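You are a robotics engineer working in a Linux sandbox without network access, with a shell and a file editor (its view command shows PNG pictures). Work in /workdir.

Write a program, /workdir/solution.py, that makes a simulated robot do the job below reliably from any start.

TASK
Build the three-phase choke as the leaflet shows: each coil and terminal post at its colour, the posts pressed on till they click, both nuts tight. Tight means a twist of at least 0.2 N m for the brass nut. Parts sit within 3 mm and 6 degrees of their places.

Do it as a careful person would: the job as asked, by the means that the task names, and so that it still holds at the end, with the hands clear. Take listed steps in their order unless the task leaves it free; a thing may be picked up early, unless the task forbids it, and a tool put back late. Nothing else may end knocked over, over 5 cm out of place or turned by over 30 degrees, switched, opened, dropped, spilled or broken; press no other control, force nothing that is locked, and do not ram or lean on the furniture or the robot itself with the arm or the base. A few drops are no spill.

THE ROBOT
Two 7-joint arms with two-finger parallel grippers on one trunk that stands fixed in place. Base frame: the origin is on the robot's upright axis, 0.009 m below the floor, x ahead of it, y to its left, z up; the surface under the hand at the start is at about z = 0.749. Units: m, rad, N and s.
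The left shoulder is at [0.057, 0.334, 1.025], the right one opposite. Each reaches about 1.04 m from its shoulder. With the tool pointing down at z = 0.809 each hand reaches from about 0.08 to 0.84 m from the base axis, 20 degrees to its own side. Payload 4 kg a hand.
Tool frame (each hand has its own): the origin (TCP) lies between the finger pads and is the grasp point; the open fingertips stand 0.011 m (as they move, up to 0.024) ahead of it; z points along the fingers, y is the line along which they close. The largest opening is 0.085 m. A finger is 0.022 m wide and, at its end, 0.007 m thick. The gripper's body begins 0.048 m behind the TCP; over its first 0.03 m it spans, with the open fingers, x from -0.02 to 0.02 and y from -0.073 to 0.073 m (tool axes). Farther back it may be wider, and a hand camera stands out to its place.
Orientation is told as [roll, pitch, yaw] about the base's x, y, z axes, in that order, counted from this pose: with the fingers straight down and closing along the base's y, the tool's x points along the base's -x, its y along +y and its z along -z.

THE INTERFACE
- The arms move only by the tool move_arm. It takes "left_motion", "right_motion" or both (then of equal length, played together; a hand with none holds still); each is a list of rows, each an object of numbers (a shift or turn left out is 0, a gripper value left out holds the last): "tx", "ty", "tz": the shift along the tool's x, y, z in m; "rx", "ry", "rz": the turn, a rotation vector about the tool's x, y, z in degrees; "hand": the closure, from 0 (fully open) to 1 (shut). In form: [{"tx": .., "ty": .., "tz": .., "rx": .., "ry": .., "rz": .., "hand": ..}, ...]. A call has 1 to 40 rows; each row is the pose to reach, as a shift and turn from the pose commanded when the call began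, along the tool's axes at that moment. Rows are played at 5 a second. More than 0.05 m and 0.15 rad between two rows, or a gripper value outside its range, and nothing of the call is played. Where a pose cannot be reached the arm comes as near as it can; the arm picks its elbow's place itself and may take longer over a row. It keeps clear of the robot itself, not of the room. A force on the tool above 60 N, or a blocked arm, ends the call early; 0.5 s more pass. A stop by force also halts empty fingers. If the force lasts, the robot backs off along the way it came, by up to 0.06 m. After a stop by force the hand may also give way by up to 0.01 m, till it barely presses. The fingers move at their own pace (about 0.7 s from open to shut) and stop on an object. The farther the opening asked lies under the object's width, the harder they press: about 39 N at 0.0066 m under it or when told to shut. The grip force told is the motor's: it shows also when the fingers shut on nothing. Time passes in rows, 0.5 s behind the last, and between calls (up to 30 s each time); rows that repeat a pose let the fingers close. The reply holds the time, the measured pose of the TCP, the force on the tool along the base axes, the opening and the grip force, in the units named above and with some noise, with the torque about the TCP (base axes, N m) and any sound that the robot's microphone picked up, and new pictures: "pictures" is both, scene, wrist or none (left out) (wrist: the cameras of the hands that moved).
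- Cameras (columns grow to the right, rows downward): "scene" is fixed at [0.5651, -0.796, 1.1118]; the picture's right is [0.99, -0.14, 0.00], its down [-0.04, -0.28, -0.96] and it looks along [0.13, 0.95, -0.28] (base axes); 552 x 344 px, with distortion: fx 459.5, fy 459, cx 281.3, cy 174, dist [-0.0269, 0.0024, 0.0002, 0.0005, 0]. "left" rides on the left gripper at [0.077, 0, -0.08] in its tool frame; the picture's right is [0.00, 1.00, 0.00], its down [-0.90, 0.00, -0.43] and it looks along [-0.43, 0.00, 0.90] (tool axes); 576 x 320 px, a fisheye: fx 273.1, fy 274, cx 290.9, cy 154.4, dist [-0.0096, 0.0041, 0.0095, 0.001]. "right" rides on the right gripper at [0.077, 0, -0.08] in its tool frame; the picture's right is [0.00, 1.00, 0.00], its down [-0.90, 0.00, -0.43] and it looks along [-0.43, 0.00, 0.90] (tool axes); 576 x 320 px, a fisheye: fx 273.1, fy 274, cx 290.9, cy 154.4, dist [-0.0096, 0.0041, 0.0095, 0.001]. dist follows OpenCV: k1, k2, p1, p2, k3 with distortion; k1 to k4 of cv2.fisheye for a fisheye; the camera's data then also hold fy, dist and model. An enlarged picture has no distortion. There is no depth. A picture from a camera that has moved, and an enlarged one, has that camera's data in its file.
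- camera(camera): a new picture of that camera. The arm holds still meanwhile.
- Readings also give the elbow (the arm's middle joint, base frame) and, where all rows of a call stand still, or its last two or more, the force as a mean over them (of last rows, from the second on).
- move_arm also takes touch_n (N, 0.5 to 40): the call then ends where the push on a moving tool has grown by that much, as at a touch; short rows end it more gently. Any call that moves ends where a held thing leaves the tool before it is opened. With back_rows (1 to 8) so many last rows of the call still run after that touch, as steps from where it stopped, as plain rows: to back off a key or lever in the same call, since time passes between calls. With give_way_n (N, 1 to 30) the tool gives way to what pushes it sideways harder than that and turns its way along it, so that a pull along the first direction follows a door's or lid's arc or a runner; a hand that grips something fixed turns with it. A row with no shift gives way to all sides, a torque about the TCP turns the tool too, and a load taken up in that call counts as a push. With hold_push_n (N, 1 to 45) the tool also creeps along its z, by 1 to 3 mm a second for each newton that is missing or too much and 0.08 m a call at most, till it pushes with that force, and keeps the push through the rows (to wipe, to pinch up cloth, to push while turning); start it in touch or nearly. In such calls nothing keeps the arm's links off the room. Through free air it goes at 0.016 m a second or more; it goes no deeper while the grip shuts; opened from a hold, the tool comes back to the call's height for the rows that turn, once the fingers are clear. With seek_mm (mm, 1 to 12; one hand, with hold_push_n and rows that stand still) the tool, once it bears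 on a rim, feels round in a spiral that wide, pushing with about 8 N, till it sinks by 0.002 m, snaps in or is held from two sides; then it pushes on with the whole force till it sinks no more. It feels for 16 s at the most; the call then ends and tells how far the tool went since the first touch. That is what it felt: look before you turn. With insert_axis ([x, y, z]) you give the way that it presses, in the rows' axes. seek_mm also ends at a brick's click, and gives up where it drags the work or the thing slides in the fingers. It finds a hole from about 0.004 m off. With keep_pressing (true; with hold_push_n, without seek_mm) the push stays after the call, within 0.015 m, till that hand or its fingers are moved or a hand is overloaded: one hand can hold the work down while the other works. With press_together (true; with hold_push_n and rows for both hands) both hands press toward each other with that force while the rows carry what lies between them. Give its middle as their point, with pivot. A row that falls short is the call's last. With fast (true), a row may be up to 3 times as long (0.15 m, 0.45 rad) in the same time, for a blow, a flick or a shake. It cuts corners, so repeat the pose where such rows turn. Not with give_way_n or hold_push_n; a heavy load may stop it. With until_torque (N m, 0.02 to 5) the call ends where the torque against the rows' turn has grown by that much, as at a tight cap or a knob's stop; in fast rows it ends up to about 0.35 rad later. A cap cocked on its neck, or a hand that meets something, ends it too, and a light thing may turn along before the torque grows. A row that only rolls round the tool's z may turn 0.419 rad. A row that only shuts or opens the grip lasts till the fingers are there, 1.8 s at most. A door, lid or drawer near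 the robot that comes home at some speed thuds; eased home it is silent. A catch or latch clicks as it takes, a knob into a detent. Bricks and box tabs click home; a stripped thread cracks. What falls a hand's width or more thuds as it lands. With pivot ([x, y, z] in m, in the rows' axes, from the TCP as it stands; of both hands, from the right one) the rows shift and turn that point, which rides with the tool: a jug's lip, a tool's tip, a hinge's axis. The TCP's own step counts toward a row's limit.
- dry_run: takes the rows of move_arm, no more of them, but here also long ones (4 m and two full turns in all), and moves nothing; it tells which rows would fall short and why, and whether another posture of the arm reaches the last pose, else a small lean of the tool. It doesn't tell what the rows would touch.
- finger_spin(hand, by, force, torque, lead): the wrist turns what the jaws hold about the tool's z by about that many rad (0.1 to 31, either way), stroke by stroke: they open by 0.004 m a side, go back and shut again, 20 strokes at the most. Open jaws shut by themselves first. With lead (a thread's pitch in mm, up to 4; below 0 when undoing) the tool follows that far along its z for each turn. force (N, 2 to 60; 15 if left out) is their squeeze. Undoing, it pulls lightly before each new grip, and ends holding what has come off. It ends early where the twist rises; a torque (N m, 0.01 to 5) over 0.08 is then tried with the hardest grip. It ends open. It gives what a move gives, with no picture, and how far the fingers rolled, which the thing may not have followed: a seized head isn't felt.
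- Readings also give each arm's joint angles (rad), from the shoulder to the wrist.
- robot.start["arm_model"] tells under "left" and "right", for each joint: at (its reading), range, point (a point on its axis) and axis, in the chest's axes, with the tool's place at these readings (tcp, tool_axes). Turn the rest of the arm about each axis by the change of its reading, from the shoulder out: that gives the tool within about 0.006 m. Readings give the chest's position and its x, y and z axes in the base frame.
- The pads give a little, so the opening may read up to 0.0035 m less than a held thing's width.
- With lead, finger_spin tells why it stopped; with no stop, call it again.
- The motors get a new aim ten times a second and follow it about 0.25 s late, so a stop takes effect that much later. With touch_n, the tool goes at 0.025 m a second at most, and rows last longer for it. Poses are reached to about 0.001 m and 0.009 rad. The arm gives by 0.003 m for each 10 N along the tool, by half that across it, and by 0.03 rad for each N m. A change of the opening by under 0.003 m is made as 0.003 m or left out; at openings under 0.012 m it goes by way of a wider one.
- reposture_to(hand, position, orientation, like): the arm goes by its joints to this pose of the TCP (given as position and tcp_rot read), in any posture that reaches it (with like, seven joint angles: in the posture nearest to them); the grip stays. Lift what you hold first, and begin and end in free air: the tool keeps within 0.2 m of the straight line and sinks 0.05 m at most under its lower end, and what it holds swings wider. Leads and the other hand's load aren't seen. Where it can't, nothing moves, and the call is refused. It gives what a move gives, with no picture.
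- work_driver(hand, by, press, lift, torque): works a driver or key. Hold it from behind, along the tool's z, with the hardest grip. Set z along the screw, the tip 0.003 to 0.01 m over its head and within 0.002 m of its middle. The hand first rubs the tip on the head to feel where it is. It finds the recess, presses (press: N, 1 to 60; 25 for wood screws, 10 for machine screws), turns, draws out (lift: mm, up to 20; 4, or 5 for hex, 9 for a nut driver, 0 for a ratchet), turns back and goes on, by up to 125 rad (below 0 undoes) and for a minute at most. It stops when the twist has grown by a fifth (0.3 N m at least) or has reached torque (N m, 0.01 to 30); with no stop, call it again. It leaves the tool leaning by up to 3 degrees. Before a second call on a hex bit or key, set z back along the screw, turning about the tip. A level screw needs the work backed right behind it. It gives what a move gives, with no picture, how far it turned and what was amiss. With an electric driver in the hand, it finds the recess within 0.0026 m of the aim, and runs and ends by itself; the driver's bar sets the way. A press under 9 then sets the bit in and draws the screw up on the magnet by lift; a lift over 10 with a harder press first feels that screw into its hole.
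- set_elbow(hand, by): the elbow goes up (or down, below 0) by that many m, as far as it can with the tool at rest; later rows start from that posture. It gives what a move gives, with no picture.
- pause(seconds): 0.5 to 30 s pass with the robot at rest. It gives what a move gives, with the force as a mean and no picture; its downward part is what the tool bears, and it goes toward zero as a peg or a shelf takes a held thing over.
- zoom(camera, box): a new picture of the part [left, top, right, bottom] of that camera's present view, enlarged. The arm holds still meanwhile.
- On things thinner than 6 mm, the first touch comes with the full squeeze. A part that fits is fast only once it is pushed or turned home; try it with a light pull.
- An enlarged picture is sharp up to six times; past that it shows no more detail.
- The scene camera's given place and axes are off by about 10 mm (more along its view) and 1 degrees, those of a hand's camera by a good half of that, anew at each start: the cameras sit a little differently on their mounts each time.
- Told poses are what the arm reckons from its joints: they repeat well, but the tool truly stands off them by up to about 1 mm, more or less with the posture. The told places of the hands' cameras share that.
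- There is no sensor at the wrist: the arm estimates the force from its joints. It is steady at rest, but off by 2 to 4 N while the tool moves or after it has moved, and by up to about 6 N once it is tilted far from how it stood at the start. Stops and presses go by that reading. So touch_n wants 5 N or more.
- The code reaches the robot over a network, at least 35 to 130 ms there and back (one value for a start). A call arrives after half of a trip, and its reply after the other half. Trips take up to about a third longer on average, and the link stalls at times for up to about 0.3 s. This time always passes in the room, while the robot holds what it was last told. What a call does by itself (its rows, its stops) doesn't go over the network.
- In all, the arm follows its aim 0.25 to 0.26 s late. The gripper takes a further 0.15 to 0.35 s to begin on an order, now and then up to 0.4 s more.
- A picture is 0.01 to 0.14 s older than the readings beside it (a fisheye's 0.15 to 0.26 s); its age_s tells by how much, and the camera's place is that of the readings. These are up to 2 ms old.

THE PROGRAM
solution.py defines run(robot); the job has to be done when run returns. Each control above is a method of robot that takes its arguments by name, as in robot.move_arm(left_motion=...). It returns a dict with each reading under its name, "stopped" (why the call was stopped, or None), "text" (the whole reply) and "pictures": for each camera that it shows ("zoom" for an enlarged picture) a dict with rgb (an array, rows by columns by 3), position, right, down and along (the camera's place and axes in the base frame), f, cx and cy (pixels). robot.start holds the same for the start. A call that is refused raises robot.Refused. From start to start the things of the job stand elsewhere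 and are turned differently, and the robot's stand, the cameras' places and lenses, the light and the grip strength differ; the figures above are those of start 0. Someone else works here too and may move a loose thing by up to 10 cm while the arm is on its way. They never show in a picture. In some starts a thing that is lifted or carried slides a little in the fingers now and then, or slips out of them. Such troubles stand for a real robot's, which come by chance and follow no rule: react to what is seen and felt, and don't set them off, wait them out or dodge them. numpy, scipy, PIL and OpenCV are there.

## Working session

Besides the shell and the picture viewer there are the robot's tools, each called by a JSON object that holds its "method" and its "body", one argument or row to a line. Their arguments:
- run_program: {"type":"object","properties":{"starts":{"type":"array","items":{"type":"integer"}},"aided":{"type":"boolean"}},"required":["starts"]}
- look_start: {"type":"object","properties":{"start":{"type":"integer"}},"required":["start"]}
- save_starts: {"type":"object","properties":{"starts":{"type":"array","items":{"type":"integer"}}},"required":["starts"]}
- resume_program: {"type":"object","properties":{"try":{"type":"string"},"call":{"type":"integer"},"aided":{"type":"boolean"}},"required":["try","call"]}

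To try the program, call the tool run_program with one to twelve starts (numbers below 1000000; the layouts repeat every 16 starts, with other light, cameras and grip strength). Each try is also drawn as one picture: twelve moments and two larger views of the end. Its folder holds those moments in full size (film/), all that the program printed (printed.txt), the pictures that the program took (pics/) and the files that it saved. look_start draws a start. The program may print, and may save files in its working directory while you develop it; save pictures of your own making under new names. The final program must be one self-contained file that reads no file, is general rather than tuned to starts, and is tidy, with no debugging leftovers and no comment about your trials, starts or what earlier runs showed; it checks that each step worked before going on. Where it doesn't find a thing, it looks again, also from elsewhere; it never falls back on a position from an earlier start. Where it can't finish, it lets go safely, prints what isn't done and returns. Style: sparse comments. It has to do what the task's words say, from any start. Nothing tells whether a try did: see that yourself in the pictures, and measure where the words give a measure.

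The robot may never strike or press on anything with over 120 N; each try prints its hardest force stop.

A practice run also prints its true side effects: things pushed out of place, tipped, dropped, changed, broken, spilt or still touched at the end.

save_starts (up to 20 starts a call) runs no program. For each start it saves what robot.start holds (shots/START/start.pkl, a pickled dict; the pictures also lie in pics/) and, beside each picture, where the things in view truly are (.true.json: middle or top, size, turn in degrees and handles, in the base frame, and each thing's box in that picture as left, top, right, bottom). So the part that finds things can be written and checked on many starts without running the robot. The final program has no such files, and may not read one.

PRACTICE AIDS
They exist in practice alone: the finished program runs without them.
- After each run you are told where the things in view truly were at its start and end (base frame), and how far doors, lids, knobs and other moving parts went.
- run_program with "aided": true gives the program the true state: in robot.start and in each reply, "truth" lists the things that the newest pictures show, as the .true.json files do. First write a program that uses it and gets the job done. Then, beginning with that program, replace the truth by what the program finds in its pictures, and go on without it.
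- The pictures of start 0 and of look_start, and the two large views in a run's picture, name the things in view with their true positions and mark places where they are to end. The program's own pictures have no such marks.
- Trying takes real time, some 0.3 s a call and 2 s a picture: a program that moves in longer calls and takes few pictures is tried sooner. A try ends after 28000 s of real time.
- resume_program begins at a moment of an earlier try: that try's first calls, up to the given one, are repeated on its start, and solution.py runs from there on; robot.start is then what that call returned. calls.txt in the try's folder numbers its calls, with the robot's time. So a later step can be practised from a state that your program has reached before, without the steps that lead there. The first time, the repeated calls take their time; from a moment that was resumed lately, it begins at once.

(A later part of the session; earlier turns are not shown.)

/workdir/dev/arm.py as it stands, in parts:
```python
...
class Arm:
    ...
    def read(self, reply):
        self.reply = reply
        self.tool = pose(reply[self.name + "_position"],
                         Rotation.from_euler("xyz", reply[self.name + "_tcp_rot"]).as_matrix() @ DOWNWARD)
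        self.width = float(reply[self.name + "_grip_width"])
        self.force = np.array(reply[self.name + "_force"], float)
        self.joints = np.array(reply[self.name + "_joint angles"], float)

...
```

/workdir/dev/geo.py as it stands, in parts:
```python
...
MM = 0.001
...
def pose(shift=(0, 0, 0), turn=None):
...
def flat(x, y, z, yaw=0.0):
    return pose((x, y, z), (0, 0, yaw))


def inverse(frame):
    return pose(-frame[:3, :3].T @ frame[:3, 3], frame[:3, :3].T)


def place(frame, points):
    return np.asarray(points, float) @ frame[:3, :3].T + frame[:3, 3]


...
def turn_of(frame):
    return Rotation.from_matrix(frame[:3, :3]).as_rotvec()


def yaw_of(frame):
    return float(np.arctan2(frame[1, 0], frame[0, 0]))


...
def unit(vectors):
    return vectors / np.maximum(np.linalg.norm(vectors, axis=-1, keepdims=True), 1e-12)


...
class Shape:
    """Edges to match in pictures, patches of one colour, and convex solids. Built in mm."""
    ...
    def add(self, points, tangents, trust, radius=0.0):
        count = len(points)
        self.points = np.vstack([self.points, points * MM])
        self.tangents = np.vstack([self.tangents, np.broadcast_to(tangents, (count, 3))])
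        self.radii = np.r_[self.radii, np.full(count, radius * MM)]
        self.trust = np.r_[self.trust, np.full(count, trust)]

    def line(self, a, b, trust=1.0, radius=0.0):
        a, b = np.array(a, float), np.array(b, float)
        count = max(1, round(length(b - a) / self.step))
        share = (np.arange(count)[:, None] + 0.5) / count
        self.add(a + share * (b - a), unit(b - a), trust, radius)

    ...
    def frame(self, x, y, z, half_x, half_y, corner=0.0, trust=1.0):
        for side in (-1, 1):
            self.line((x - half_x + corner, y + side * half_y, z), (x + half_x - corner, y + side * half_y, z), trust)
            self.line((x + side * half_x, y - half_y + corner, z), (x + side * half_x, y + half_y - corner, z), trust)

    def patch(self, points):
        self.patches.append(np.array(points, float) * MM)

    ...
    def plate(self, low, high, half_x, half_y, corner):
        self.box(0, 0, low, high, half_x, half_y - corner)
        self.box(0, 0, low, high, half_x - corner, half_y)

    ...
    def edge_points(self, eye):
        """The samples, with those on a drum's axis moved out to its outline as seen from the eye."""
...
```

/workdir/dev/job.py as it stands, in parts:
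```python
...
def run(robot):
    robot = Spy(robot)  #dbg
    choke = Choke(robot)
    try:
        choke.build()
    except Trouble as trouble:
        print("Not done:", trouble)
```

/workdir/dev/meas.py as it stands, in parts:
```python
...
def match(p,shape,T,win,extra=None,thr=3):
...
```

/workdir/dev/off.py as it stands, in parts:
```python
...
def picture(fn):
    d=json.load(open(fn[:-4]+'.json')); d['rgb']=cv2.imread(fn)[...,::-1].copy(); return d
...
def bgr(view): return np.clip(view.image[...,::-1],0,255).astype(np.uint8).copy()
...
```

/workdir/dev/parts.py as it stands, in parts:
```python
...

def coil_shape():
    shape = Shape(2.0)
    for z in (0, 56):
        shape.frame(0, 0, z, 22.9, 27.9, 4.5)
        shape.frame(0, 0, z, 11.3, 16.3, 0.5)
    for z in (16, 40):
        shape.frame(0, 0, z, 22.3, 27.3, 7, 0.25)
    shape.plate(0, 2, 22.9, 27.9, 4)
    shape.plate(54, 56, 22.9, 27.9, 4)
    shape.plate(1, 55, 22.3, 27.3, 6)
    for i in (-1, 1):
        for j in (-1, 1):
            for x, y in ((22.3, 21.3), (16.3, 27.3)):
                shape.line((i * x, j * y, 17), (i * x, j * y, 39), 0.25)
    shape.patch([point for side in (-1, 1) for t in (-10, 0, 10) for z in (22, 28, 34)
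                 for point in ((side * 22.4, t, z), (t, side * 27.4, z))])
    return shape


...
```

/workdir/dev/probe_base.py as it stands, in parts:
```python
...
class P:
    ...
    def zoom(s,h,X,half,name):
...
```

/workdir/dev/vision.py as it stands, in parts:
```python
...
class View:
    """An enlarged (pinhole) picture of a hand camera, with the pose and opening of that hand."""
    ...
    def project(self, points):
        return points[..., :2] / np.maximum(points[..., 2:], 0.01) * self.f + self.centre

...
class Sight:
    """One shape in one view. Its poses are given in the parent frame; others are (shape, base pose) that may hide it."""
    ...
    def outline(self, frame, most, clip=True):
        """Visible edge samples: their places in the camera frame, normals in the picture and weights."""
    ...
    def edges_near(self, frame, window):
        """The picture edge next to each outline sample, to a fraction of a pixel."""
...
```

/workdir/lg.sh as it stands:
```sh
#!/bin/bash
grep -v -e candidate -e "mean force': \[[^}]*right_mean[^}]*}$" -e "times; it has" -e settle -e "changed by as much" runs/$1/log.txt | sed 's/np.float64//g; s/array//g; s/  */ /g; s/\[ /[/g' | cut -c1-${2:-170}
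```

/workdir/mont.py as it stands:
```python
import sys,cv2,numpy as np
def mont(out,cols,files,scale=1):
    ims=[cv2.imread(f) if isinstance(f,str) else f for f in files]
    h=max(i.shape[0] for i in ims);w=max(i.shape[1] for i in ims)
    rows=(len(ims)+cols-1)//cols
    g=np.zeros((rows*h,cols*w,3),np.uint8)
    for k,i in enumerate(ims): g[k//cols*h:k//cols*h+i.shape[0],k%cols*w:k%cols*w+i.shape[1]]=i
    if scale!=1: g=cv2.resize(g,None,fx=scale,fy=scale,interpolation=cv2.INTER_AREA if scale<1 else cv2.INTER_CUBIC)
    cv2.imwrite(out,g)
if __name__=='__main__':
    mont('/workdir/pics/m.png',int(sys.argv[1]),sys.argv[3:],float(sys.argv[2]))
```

```bash
cd /workdir && ./lg.sh 010_start7 | sed -n '/squeeze/,$p'; ls -l --time-style=full-iso runs/010_start*/film.png runs/010_start*/solution.py runs/010_start*/log.txt| cut -c24-; P=runs/010_start7; python3 mont.py 3 .85 $(ls $P/*held_red_coil* | head -2) $(ls $P/*foot0* | tail -1) runs/010_start2/f0282* runs/010_start2/f0302* runs/010_start2/f0383*
```

```text
[133 306s] squeeze 0.004107302894598175 left ((-0.02006025498788011), ([0.0002, 0.0009, -0. ]))
[135 308s] locate foot 0.79 moved [-0. 0.3 0.3] [-3 -1 0] at [605.3 -1.6 742.5] [-4 3 -1591]
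[139 316s] squeezed 0.0198 [0.2 -0.7 2.5] [0.5 -0.1 0.5] [-3 -1 1]
[142 320s] squeeze 0.2583225417370818 left ((1.5505631683568448), ([0.0002, 0.0009, 0. ]))
[144 325s] locate foot 0.89 moved [0.8 1.2 -0.3] [1 0 -2] at [606.4 -2.4 742.2] [0 0 -1593]
[148 337s] squeezed 0.0301 [-1.1 1.1 0.4] [0.3 0.1 -0. ] [2 -2 1]
[151 340s] plan red coil direct right 0.44 ((-1.4727088423397192), ([0.0001, -0.0011, 0. ])) ((-1.5927161461680295), ([0.0002, 0.0009, -0. ]))
[154 353s] locate red coil 0.02 moved [-0.3 10.1 -1.1] [0 0 25] at [511.2 -236.1 740.6] [-1 -1 1694]
[158 362s] search red coil 0.86 [453.1 -163.7 742.1] [0 -3 1564]
[158 362s] plan red coil direct right 0.51 ((-1.5779344685886372), ([0.0019, -0.0019, -0. ])) ((-1.5927161461680295), ([0.0002, 0.0009, -0. ]))
[160 369s] locate red coil 0.83 moved [-0.8 -0.5 -0.7] [0 7 -1] at [453.6 -164.5 741.4] [-5 2 1563]
[167 381s] grip 0.056 [-0.1 0.9 0.1] off [-0.5 0.2 -0. ] [0 0 5]
[170 387s] in hand red coil 0.82 moved [-1.27 -0.11 -0.22] [6. -4. 10.]
[171 387s] locate foot 0.87 moved [-1.4 -0.4 -0.2] [2 3 3] at [606.1 -1. 742. ] [3 1 -1589]
[175 396s] sank red coil True 59.3 [0.2 0. 59.3] [4 4 -2] [0.7 0.1 -2.2]
[178 400s] in hand red coil 0.82 moved [-0.29 -0.17 0.17] [5. -2. 6.]
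[179 400s] locate foot 0.84 moved [0.1 -0.2 -0. ] [2 2 -1] at [605.9 -1.1 741.9] [2 1 -1590]
[186 412s] sank red coil True 59.2 [-0.2 -0.2 59.2] [0 5 4] [0.2 0.3 -2.4]
[189 416s] in hand red coil 0.8 moved [-0.06 -0.1 0.02] [2. -1. 6.]
[190 416s] locate foot 0.87 moved [0. -0.1 -0.3] [1 2 0] at [605.9 -1.2 741.6] [2 1 -1590]
[194 425s] sank red coil True 59.8 [0.3 -0.1 59.8] [2 0 -2] [0.2 0.8 -1.9]
[197 429s] in hand red coil 0.8 moved [-0.05 -0.1 0.02] [2. -0. 1.]
[198 429s] locate foot 0.87 moved [0.2 0.2 0.5] [2 2 -1] at [606. -1.4 742.1] [2 1 -1590]
[202 438s] sank red coil True 59.1 [0.6 0.4 59.1] [4 0 -2] [-0.5 1.1 -1.3]
t 1646818 1970-01-01 00:00:00.000000000 +0000 runs/010_start2/film.png
t   18286 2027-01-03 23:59:32.873397566 +0000 runs/010_start2/log.txt
t   69148 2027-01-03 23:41:47.259374413 +0000 runs/010_start2/solution.py
t 1611029 1970-01-01 00:00:00.000000000 +0000 runs/010_start7/film.png
t    9459 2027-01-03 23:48:25.592950786 +0000 runs/010_start7/log.txt
t   69148 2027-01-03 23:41:47.821387701 +0000 runs/010_start7/solution.py
```

View /workdir/pics/m.png

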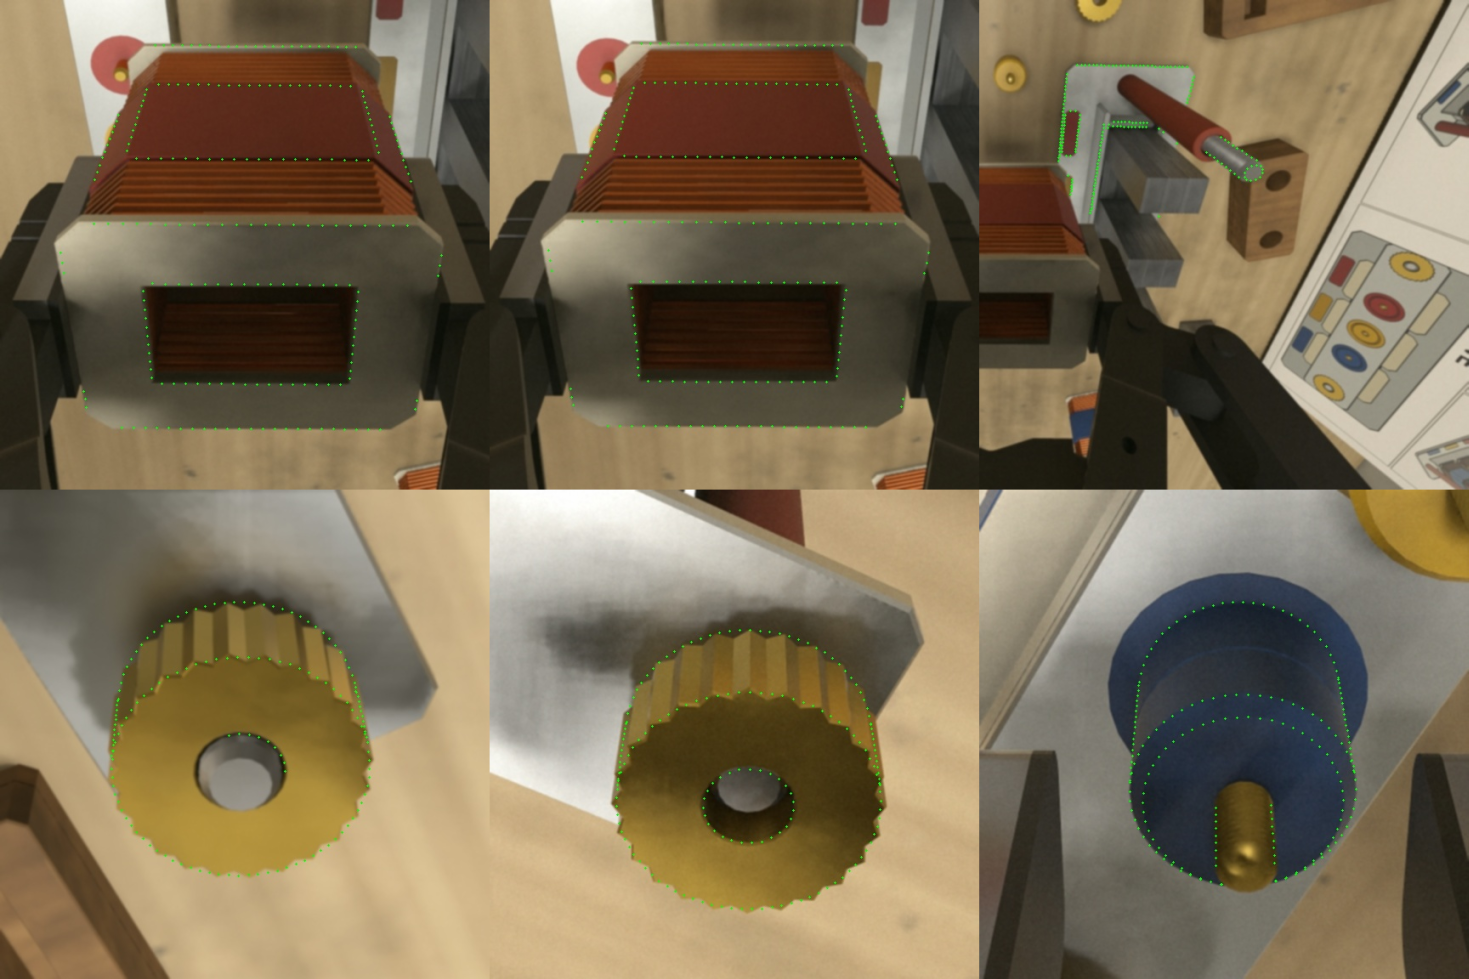

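```bash
cd /workdir && cat >> dev/off.py <<'E'
def fits(run,match):
    """(call, name, view, frame in base) of logged fits."""
    d=f'/workdir/runs/{run}'; idx={}
    for j in glob.glob(d+'/pics/*zoom.json'):
        p=json.load(open(j)); idx.setdefault((p['f'],p['cx'],p['cy']),[]).append((j[:-5]+'.png',p['position']))
    out=[]
    with open(d+'/fits.pkl','rb') as f:
        while True:
            try: c,name,ff,cen,tool,cam,w,fr=pickle.load(f)
            except EOFError: break
            if not match(c,name): continue
            k=min(idx,key=lambda k:abs(k[0]-ff)+abs(k[1]-cen[0])+abs(k[2]-cen[1]))
            if abs(k[0]-ff)+abs(k[1]-cen[0])+abs(k[2]-cen[1])>.3: continue
            fn=min(idx[k],key=lambda a:abs(int(a[0].split('/')[-1][:-9])-c*1.13))[0]
            out.append((c,name,View(picture(fn),tool,inverse(tool)@cam,w),fr))
    return out
def fit_dims(make,p0,data,free,rounds=(1.5,1,.7,.5),sig=.5):
    """data: (view,frame,prior,spread). Alternating matches + joint least squares."""
    from scipy.optimize import least_squares
    p=dict(p0); frames=[d[1] for d in data]
    for win in rounds:
        sh=make(**p); M=[]
        for (v,_,pr,sp),fr in zip(data,frames):
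            s=Sight(v,sh); seen,pix,ac,w=s.edges_near(fr,win*MM); T=inverse(s.to_camera@fr)
            P=sh.edge_points(T[:3,3]); q=place(T,seen); i=np.linalg.norm(q[:,None]-P[None],axis=2).argmin(1); M.append((i,pix,ac,w))
        def unpack(x):
            return {**p,**dict(zip(free,x[:len(free)]))},[pose(f[:3,3]+d[:3]*MM,pose(turn=d[3:]*MM)[:3,:3]@f[:3,:3]) for f,d in zip(frames,x[len(free):].reshape(-1,6))]
        cache={}
        def res(x):
            pp,fs=unpack(x); key=tuple(x[:len(free)])
            if key not in cache: cache[key]=make(**pp)
            s2=cache[key]; r=[np.array([(pp[k]-p0[k])/sig*.3 for k in free])]
            for (v,_,pr,sp),fr,(i,pix,ac,w) in zip(data,fs,M):
                T=inverse(v.camera)@fr; e=((v.project(place(T,s2.edge_points(inverse(T)[:3,3])[i]))-pix)*ac).sum(1)
                r.append(np.sqrt(w)*np.sign(e)*np.sqrt(np.log1p(e*e/.5)))
                r.append(np.r_[(fr-pr)[:3,3],turn_of(fr@inverse(pr))]/sp)
            return np.concatenate(r)
        sol=least_squares(res,np.r_[[p[k] for k in free],np.zeros(6*len(data))],diff_step=None,max_nfev=8)
        p,frames=unpack(sol.x); print(win,{k:round(float(p[k]),2) for k in free},round(sol.cost))
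    return p,frames
E
cat > /tmp/c.py <<'E'
import sys; sys.path.insert(0,'/workdir/dev')
from off import *
def L(s,a,b,n,t=1):
    a,b=np.array(a,float),np.array(b,float); sh=(np.arange(n)[:,None]+.5)/n; s.add(a+sh*(b-a),unit(b-a),t)
def FR(s,z,hx,hy,cx,cy,t=1):
    for k in(-1,1): L(s,(-cx,k*hy,z),(cx,k*hy,z),int(cx),t); L(s,(k*hx,-cy,z),(k*hx,cy,z),int(cy),t)
def make(hx,bx,by,th,z1,z2,wx,cy,z0,hy=28):
    s=Shape(2); FR(s,z0,hx,hy,18,23); FR(s,56,hx,hy,18,23,.5); FR(s,56-th,hx,hy,18,23); FR(s,56,bx,by,10,15)
    for z in(z1,z2): FR(s,z,wx,wx+5,14,19,.5)
    for i in(-1,1):
        for j in(-1,1): L(s,(i*wx,j*cy,18),(i*wx,j*cy,38),10,.3)
    s.plate(z0,2,hx,hy,4); s.plate(56-th,56,hx,hy,4); s.plate(1,55,wx,wx+5,5); return s
D=[]
for run in('010_start2','010_start7'):
    for c,n,v,fr in fits(run,lambda c,n:'coil' in n and not(run[-1]=='7' and c>175)):
        if c==154 and run[-1]=='7': continue
        if 'held' in n:
            h=inverse(v.tool)@fr; y=h[:3,1]*np.sign(h[1,1]); pr=pose(fr[:3,3],v.tool[:3,:3]@pose(turn=np.cross(y,[0,1,0]))[:3,:3]@h[:3,:3]); sp=np.array([.003,.003,.003,.006,.006,.003])
        else: pr=flat(*fr[:3,3],yaw_of(fr)); sp=np.array([.003,.003,.003,.003,.003,.1])
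        if 'held' in n or fr[2,3]<.75: D.append((v,pr,pr,sp)); print(run,c,n)
p,F=fit_dims(make,dict(hx=23,bx=11.2,by=16.2,th=1.5,z1=16,z2=40,wx=22.3,cy=21.3,z0=0),D,['hx','bx','by','th','z1','z2','wx','cy','z0'])
ims=[]
for (v,_,pr,sp),f in zip(D,F):
    print(np.round((f-pr)[:3,3]*1e3,1),np.round(turn_of(f@inverse(pr))*1e3),round(f[2,3]*1e3,1))
    im=bgr(v)
    for q in v.project(Sight(v,make(**p)).outline(f,2000)[0]): cv2.circle(im,tuple(np.round(q).astype(int).tolist()),1,(0,255,0),-1)
    ims.append(im)
mont('pics/m.png',3,[ims[i] for i in(2,3,-1)],1)
E
python3 /tmp/c.py
```

```text
010_start2 161 red coil
010_start2 168 held red coil
010_start2 179 yellow coil
010_start2 189 held yellow coil
010_start2 202 blue coil
010_start2 209 held blue coil
010_start7 160 red coil
010_start7 170 held red coil
1.5 {'hx': 22.87, 'bx': 10.92, 'by': 15.96, 'th': 1.96, 'z1': 16.26, 'z2': 40.86, 'wx': 22.66, 'cy': 20.43, 'z0': 0.48} 374
1 {'hx': 22.88, 'bx': 10.93, 'by': 15.94, 'th': 2.13, 'z1': 16.04, 'z2': 40.63, 'wx': 22.56, 'cy': 20.46, 'z0': 0.58} 274
0.7 {'hx': 22.88, 'bx': 10.93, 'by': 15.94, 'th': 2.13, 'z1': 15.96, 'z2': 40.53, 'wx': 22.52, 'cy': 20.48, 'z0': 0.61} 222
0.5 {'hx': 22.88, 'bx': 10.93, 'by': 15.94, 'th': 2.13, 'z1': 15.89, 'z2': 40.45, 'wx': 22.49, 'cy': 20.49, 'z0': 0.61} 192
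[-0.   0.3  0.1] [-2. -0. -1.] 741.1
[0.2 0.4 0.3] [ 1.  2. -2.] 841.7
[-0.1  0.2  0. ] [0. 0. 0.] 741.0
[0.3 0.4 0.3] [ 1. -2. -1.] 840.9
[-0.   0.2 -0. ] [-0. -1.  0.] 740.8
[0.2 0.4 0.3] [ 1. -3.  0.] 841.7
[-0.   0.3  0.2] [ 2. -1.  3.] 741.6
[0.3 0.7 0.5] [4. 4. 2.] 842.4
```

View /workdir/pics/m.png

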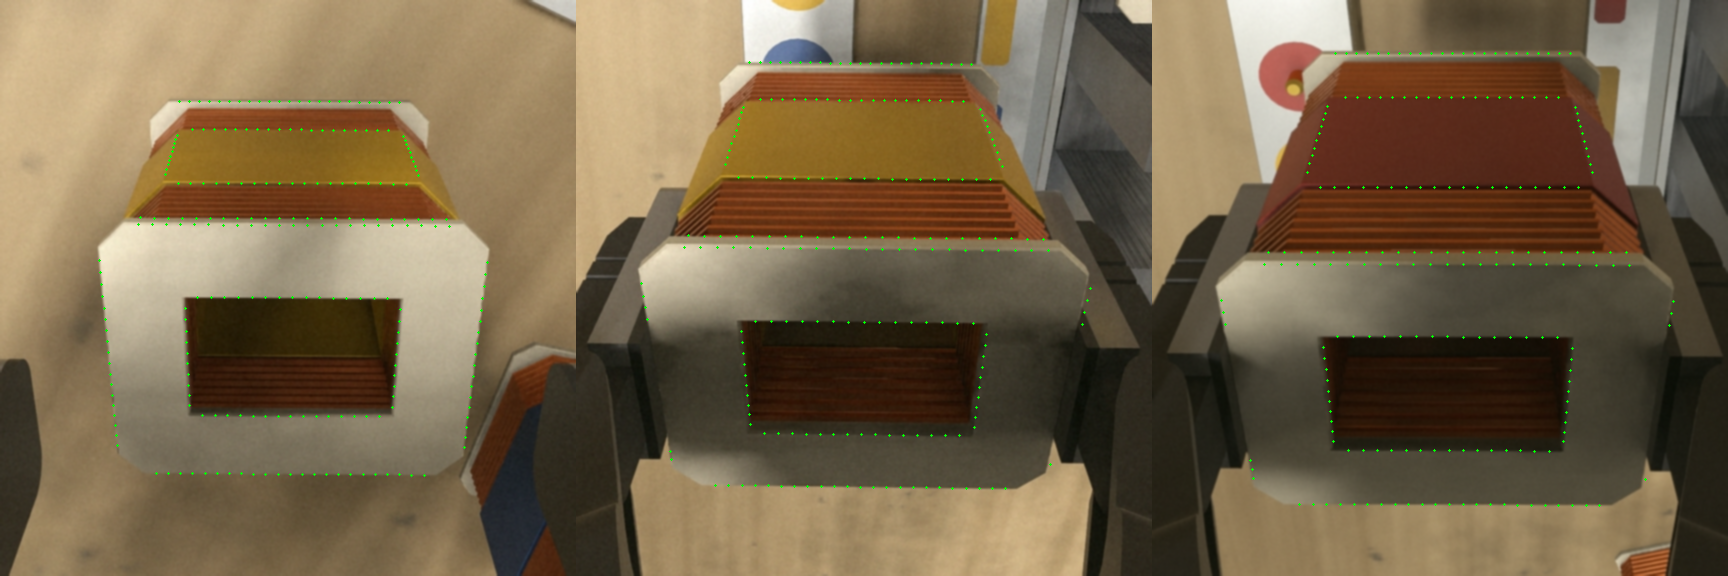

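```bash
cd /workdir && python3 - <<'E'
s=open('dev/parts.py').read()
a=s.index('def coil_shape'); b=s.index("    shape.patch([point for side")
s=s[:a]+'''def coil_shape():
    shape = Shape(2.0)
    for z, trust in ((0.3, 1), (2, 0.3), (54, 1), (56, 0.6)):
        shape.frame(0, 0, z, 23, 28.1, 5, trust)
    for z in (0.3, 56):
        shape.frame(0, 0, z, 11, 16, 1)
    for z in (15.7, 40.4):
        shape.frame(0, 0, z, 22.6, 27.6, 8, 0.5)
    shape.plate(0.3, 2, 23, 28.1, 4)
    shape.plate(54, 56, 23, 28.1, 4)
    shape.plate(1, 55, 22.6, 27.6, 5)
    for i, j in product((-1, 1), repeat=2):
        for x, y in ((22.6, 20.6), (15.6, 27.6)):
            shape.line((i * x, j * y, 18), (i * x, j * y, 38), 0.2)
'''+s[b:].replace("22.4, t, z","22.7, t, z").replace("27.4, z)","27.7, z)")
open('dev/parts.py','w').write(s)
E
cat > solution.py <<'E'
import numpy as np
def run(robot):
    def rep(tag,r,pic=False):
        t=''
        if pic:
            for x in robot.camera(camera='left').get('truth',[]):
                if ('nut' in x['name'] and x['centre'][2]>.8) or 'bar' in x['name'] or 'yoke' in x['name']: t+=f" {x['name'][:4]}{x['centre'][1:]}{x['yaw']:.0f}/{x['tilt']}"
        print(tag,round(r['clock']),r['left_position'],r['left_force'],r['left_torque'][2],r['left_grip_width'],r['left_grasp_force'],r['left_joint angles'][6],str(r['stopped'])[:70],r.get('heard',''),t,file=log,flush=True)
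    log=open('log.txt','w')
    M=lambda rows,**k: robot.move_arm(left_motion=rows,**k)
    r=M([{}]*3); rep('start',r,True)
    for k in range(8):
        r=M([{'hand':.58}]); 
        back=r['left_joint angles'][6]+2.6; n=int(back/.41)+1
        r=M([{'rz':-np.degrees(back)*(i+1)/n} for i in range(n)]); rep(' back',r)
        r=M([{'hand':.74}]); rep(' shut',r)
        n=18
        r=M([{'rz':np.degrees(5.3)*(i+1)/n,'tz':.00125*5.3/6.283*(i+1)/n} for i in range(n)],until_torque=.15); rep('turn',r,True)
        if r['stopped']:
            print(r['stopped'],file=log)
            rep('  rest',M([{}]*3))
            r=M([{'rz':2.*(i+1)} for i in range(30)],until_torque=.3); rep('  more',r,True)
            rep('  rest',M([{}]*3))
E
```

```text
(no output)
```

{"method": "resume_program", "body": {
  "try": "010_start2",
  "call": 271,
  "aided": true
}}

```text
start 2: the program ran to its end; ended at 709 s after 66 calls; force stops 0; side effects: ch nut0 is still touched; picture: runs/011_start2/film.png
truly, at the start (base frame, m): choke foot middle [0.591, -0.009, 0.804], turned -90.0 degrees; lamination pack middle [0.679, 0.197, 0.787], turned -91.0 degrees; lamination pack middle [0.723, 0.197, 0.787], turned -91.0 degrees; lamination pack middle [0.767, 0.196, 0.787], turned -91.0 degrees; red coil middle [0.419, -0.152, 0.769], turned -99.0 degrees; yellow coil middle [0.547, -0.165, 0.769], turned -65.0 degrees; blue coil middle [0.641, -0.191, 0.769], turned -78.0 degrees; yoke pack middle [0.724, -0.208, 0.751], turned -101.0 degrees; clamp bar middle [0.487, 0.008, 0.752], turned -90.0 degrees; insulating sleeve middle [0.685, 0.023, 0.796], turned -65.0 degrees; insulating sleeve middle [0.707, -0.024, 0.796], turned -65.0 degrees; red terminal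 post middle [0.62, 0.125, 0.756], turned -98.0 degrees; yellow terminal post middle [0.528, 0.199, 0.756], turned -92.0 degrees; blue terminal post middle [0.428, 0.204, 0.756], turned -58.0 degrees; brass nut middle [0.608, 0.173, 0.749], turned -60.0 degrees; brass nut middle [0.479, 0.152, 0.749], turned -123.0 degrees
truly, at the end (base frame, m): choke foot middle [0.591, -0.009, 0.804], turned -90.0 degrees; lamination pack middle [0.581, -0.009, 0.786], turned -90.0 degrees; red coil middle [0.591, 0.041, 0.794], turned -89.0 degrees; yellow coil middle [0.591, -0.009, 0.794], turned -89.0 degrees; blue coil middle [0.591, -0.059, 0.794], turned -89.0 degrees; yoke pack middle [0.591, -0.009, 0.836], turned -90.0 degrees; clamp bar middle [0.591, -0.009, 0.848], turned -89.0 degrees; insulating sleeve middle [0.591, 0.076, 0.795], turned -64.0 degrees; insulating sleeve middle [0.592, -0.094, 0.795], turned -124.0 degrees; red terminal post middle [0.62, 0.125, 0.756], turned -98.0 degrees; yellow terminal post middle [0.528, 0.199, 0.756], turned -92.0 degrees; blue terminal post middle [0.428, 0.204, 0.756], turned -58.0 degrees; brass nut middle [0.591, 0.076, 0.86], turned -2.0 degrees; brass nut middle [0.479, 0.152, 0.749], turned -123.0 degrees; sleeve block middle [0.696, -0.001, 0.753], turned -65.0 degrees; slotted block middle [0.722, 0.197, 0.751], turned -91.0 degrees
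```

```bash
cd /workdir; cut -c1-250 runs/011_start2/log.txt | grep -v '^ back' | sed 's/None//'
```

```text
start 564 [0.5908, 0.0755, 0.8834] [0.2, -2.0, 0.4] 0.09 0.0252 33.2 2.428    yoke[-0.009, 0.836]-90/0 clam[-0.009, 0.848]-89/0 bras[0.076, 0.865]-119/0
 shut 572 [0.5907, 0.0757, 0.8835] [-3.5, -3.7, -0.1] -0.01 0.026 18.0 -1.504   
turn 578 [0.5903, 0.0756, 0.8822] [1.0, -0.9, -1.3] 0.07 0.026 18.0 2.016 stopped in row 17 (left hand): the torque grew by the amount asked; th   yoke[-0.009, 0.836]-90/0 clam[-0.009, 0.848]-89/0 bras[0.076, 0.865]-19/0
stopped in row 17 (left hand): the torque grew by the amount asked; the commanded pose is now the measured one
  rest 579 [0.5903, 0.0756, 0.8822] [0.8, -0.2, -1.3] 0.06 0.026 17.5 2.012   
  more 587 [0.5904, 0.0757, 0.8818] [-1.9, -1.2, -0.8] -0.06 0.026 17.8 2.972    yoke[-0.009, 0.836]-90/0 clam[-0.009, 0.848]-89/0 bras[0.076, 0.864]-78/0
  rest 588 [0.5904, 0.0757, 0.8818] [-2.1, -0.8, -1.0] -0.11 0.026 17.7 2.972   
 shut 597 [0.5905, 0.0754, 0.8817] [-1.9, -0.1, -0.9] 0.08 0.0256 18.6 -1.581   
turn 602 [0.5904, 0.0756, 0.8807] [-1.9, -2.1, -1.1] -0.09 0.0252 17.6 2.587    yoke[-0.009, 0.836]-90/0 clam[-0.009, 0.848]-89/0 bras[0.076, 0.863]-18/0
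 shut 610 [0.5905, 0.076, 0.8812] [0.4, -0.3, -1.7] 0.07 0.0252 18.5 -1.379   
turn 616 [0.59, 0.0759, 0.8797] [-2.6, -1.2, -2.7] 0.13 0.0252 18.3 2.665    yoke[-0.009, 0.836]-90/0 clam[-0.009, 0.848]-89/0 bras[0.076, 0.862]39/0
 shut 623 [0.5905, 0.0753, 0.88] [-1.1, -0.5, -0.5] 0.0 0.0252 18.7 -1.374   
turn 630 [0.5906, 0.0755, 0.8788] [-1.6, 1.1, -2.5] 0.13 0.0252 17.7 2.309 stopped in row 17 (left hand): the torque grew by the amount asked; th   yoke[-0.009, 0.836]-90/0 clam[-0.009, 0.848]-89/0 bras[0.076, 0.861]122/0
stopped in row 17 (left hand): the torque grew by the amount asked; the commanded pose is now the measured one
  rest 632 [0.5906, 0.0755, 0.8788] [-1.3, 0.7, -2.5] 0.15 0.0252 18.1 2.309   
  more 638 [0.5906, 0.0754, 0.8787] [-0.3, -1.7, 0.0] 0.01 0.0252 18.5 3.061    yoke[-0.009, 0.836]-90/0 clam[-0.009, 0.848]-89/0 bras[0.076, 0.861]72/0
  rest 639 [0.5905, 0.0754, 0.8787] [-0.5, -2.0, 0.1] -0.02 0.0252 17.9 3.063   
 shut 647 [0.5903, 0.076, 0.8784] [-1.9, 0.0, -0.8] -0.09 0.0256 18.1 -1.349   
turn 653 [0.5902, 0.0755, 0.8772] [-0.7, -1.8, -0.9] 0.18 0.0252 17.2 1.257 stopped in row 13 (left hand): the torque grew by the amount asked; th   yoke[-0.009, 0.836]-90/0 clam[-0.009, 0.848]-89/0 bras[0.076, 0.86]-119/0
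stopped in row 13 (left hand): the torque grew by the amount asked; the commanded pose is now the measured one
  rest 654 [0.5902, 0.0755, 0.8772] [-0.7, -0.7, -1.0] 0.15 0.0252 17.2 1.257   
  more 661 [0.59, 0.0757, 0.877] [-3.5, -1.7, 1.1] 0.09 0.0252 17.3 2.175    yoke[-0.009, 0.836]-90/0 clam[-0.009, 0.848]-89/0 bras[0.076, 0.86]-180/0
  rest 662 [0.59, 0.0756, 0.877] [-3.3, -1.8, 1.0] 0.1 0.0252 17.4 2.175   
 shut 669 [0.5904, 0.0755, 0.8773] [-2.8, -0.9, -2.6] -0.18 0.0252 17.9 -1.691   
turn 670 [0.5904, 0.0755, 0.8771] [-1.5, -1.5, -2.0] -0.15 0.0252 18.2 -1.567 stopped in row 2 (left hand): the torque grew by the amount asked; the   yoke[-0.009, 0.836]-90/0 clam[-0.009, 0.848]-89/0 bras[0.076, 0.86]171/0
stopped in row 2 (left hand): the torque grew by the amount asked; the commanded pose is now the measured one
  rest 672 [0.5903, 0.0755, 0.8771] [-0.4, -0.7, -1.8] -0.15 0.0252 18.3 -1.571   
  more 677 [0.5902, 0.0756, 0.877] [-1.7, 0.0, -1.1] 0.14 0.0252 18.6 -1.101 stopped in row 15 (left hand): the torque grew by the amount asked; th   yoke[-0.009, 0.836]-90/0 clam[-0.009, 0.848]-89/0 bras[0.076, 0.86]142/0
  rest 678 [0.5902, 0.0756, 0.877] [-1.6, -0.1, -1.0] 0.16 0.0252 18.2 -1.103   
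 shut 682 [0.5903, 0.0759, 0.877] [-2.6, 0.2, -0.9] -0.1 0.0252 18.8 -2.468   
turn 683 [0.5903, 0.0758, 0.8769] [-1.5, -1.2, -1.6] 0.06 0.0252 18.2 -2.26 stopped in row 3 (left hand): the torque grew by the amount asked; the   yoke[-0.009, 0.836]-90/0 clam[-0.009, 0.848]-89/0 bras[0.076, 0.86]126/0
stopped in row 3 (left hand): the torque grew by the amount asked; the commanded pose is now the measured one
  rest 685 [0.5903, 0.0758, 0.8769] [-1.9, -0.9, -1.6] 0.08 0.0252 18.2 -2.262   
  more 691 [0.5902, 0.0761, 0.8766] [-1.8, -1.2, 0.2] 0.08 0.0252 17.9 -1.29    yoke[-0.009, 0.836]-90/0 clam[-0.009, 0.848]-89/0 bras[0.076, 0.86]66/0
  rest 693 [0.5902, 0.0761, 0.8766] [-2.1, -1.1, 0.3] 0.06 0.0252 18.2 -1.29   
 shut 697 [0.5904, 0.076, 0.8768] [-1.3, -1.0, -0.3] -0.04 0.026 17.7 -2.468   
turn 698 [0.5903, 0.076, 0.8766] [-1.5, -1.9, -0.6] -0.1 0.026 18.2 -2.335 stopped in row 2 (left hand): the torque grew by the amount asked; the   yoke[-0.009, 0.836]-90/0 clam[-0.009, 0.848]-89/0 bras[0.076, 0.86]57/0
stopped in row 2 (left hand): the torque grew by the amount asked; the commanded pose is now the measured one
  rest 700 [0.5903, 0.076, 0.8766] [-1.5, -1.2, -0.7] -0.1 0.026 17.7 -2.337   
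  more 708 [0.5902, 0.076, 0.8763] [-1.1, -1.8, -0.4] 0.08 0.026 18.2 -1.349    yoke[-0.009, 0.836]-90/0 clam[-0.009, 0.848]-89/0 bras[0.076, 0.86]-2/0
  rest 709 [0.5902, 0.076, 0.8763] [-1.3, -2.0, -0.3] 0.0 0.026 17.6 -1.349   
```

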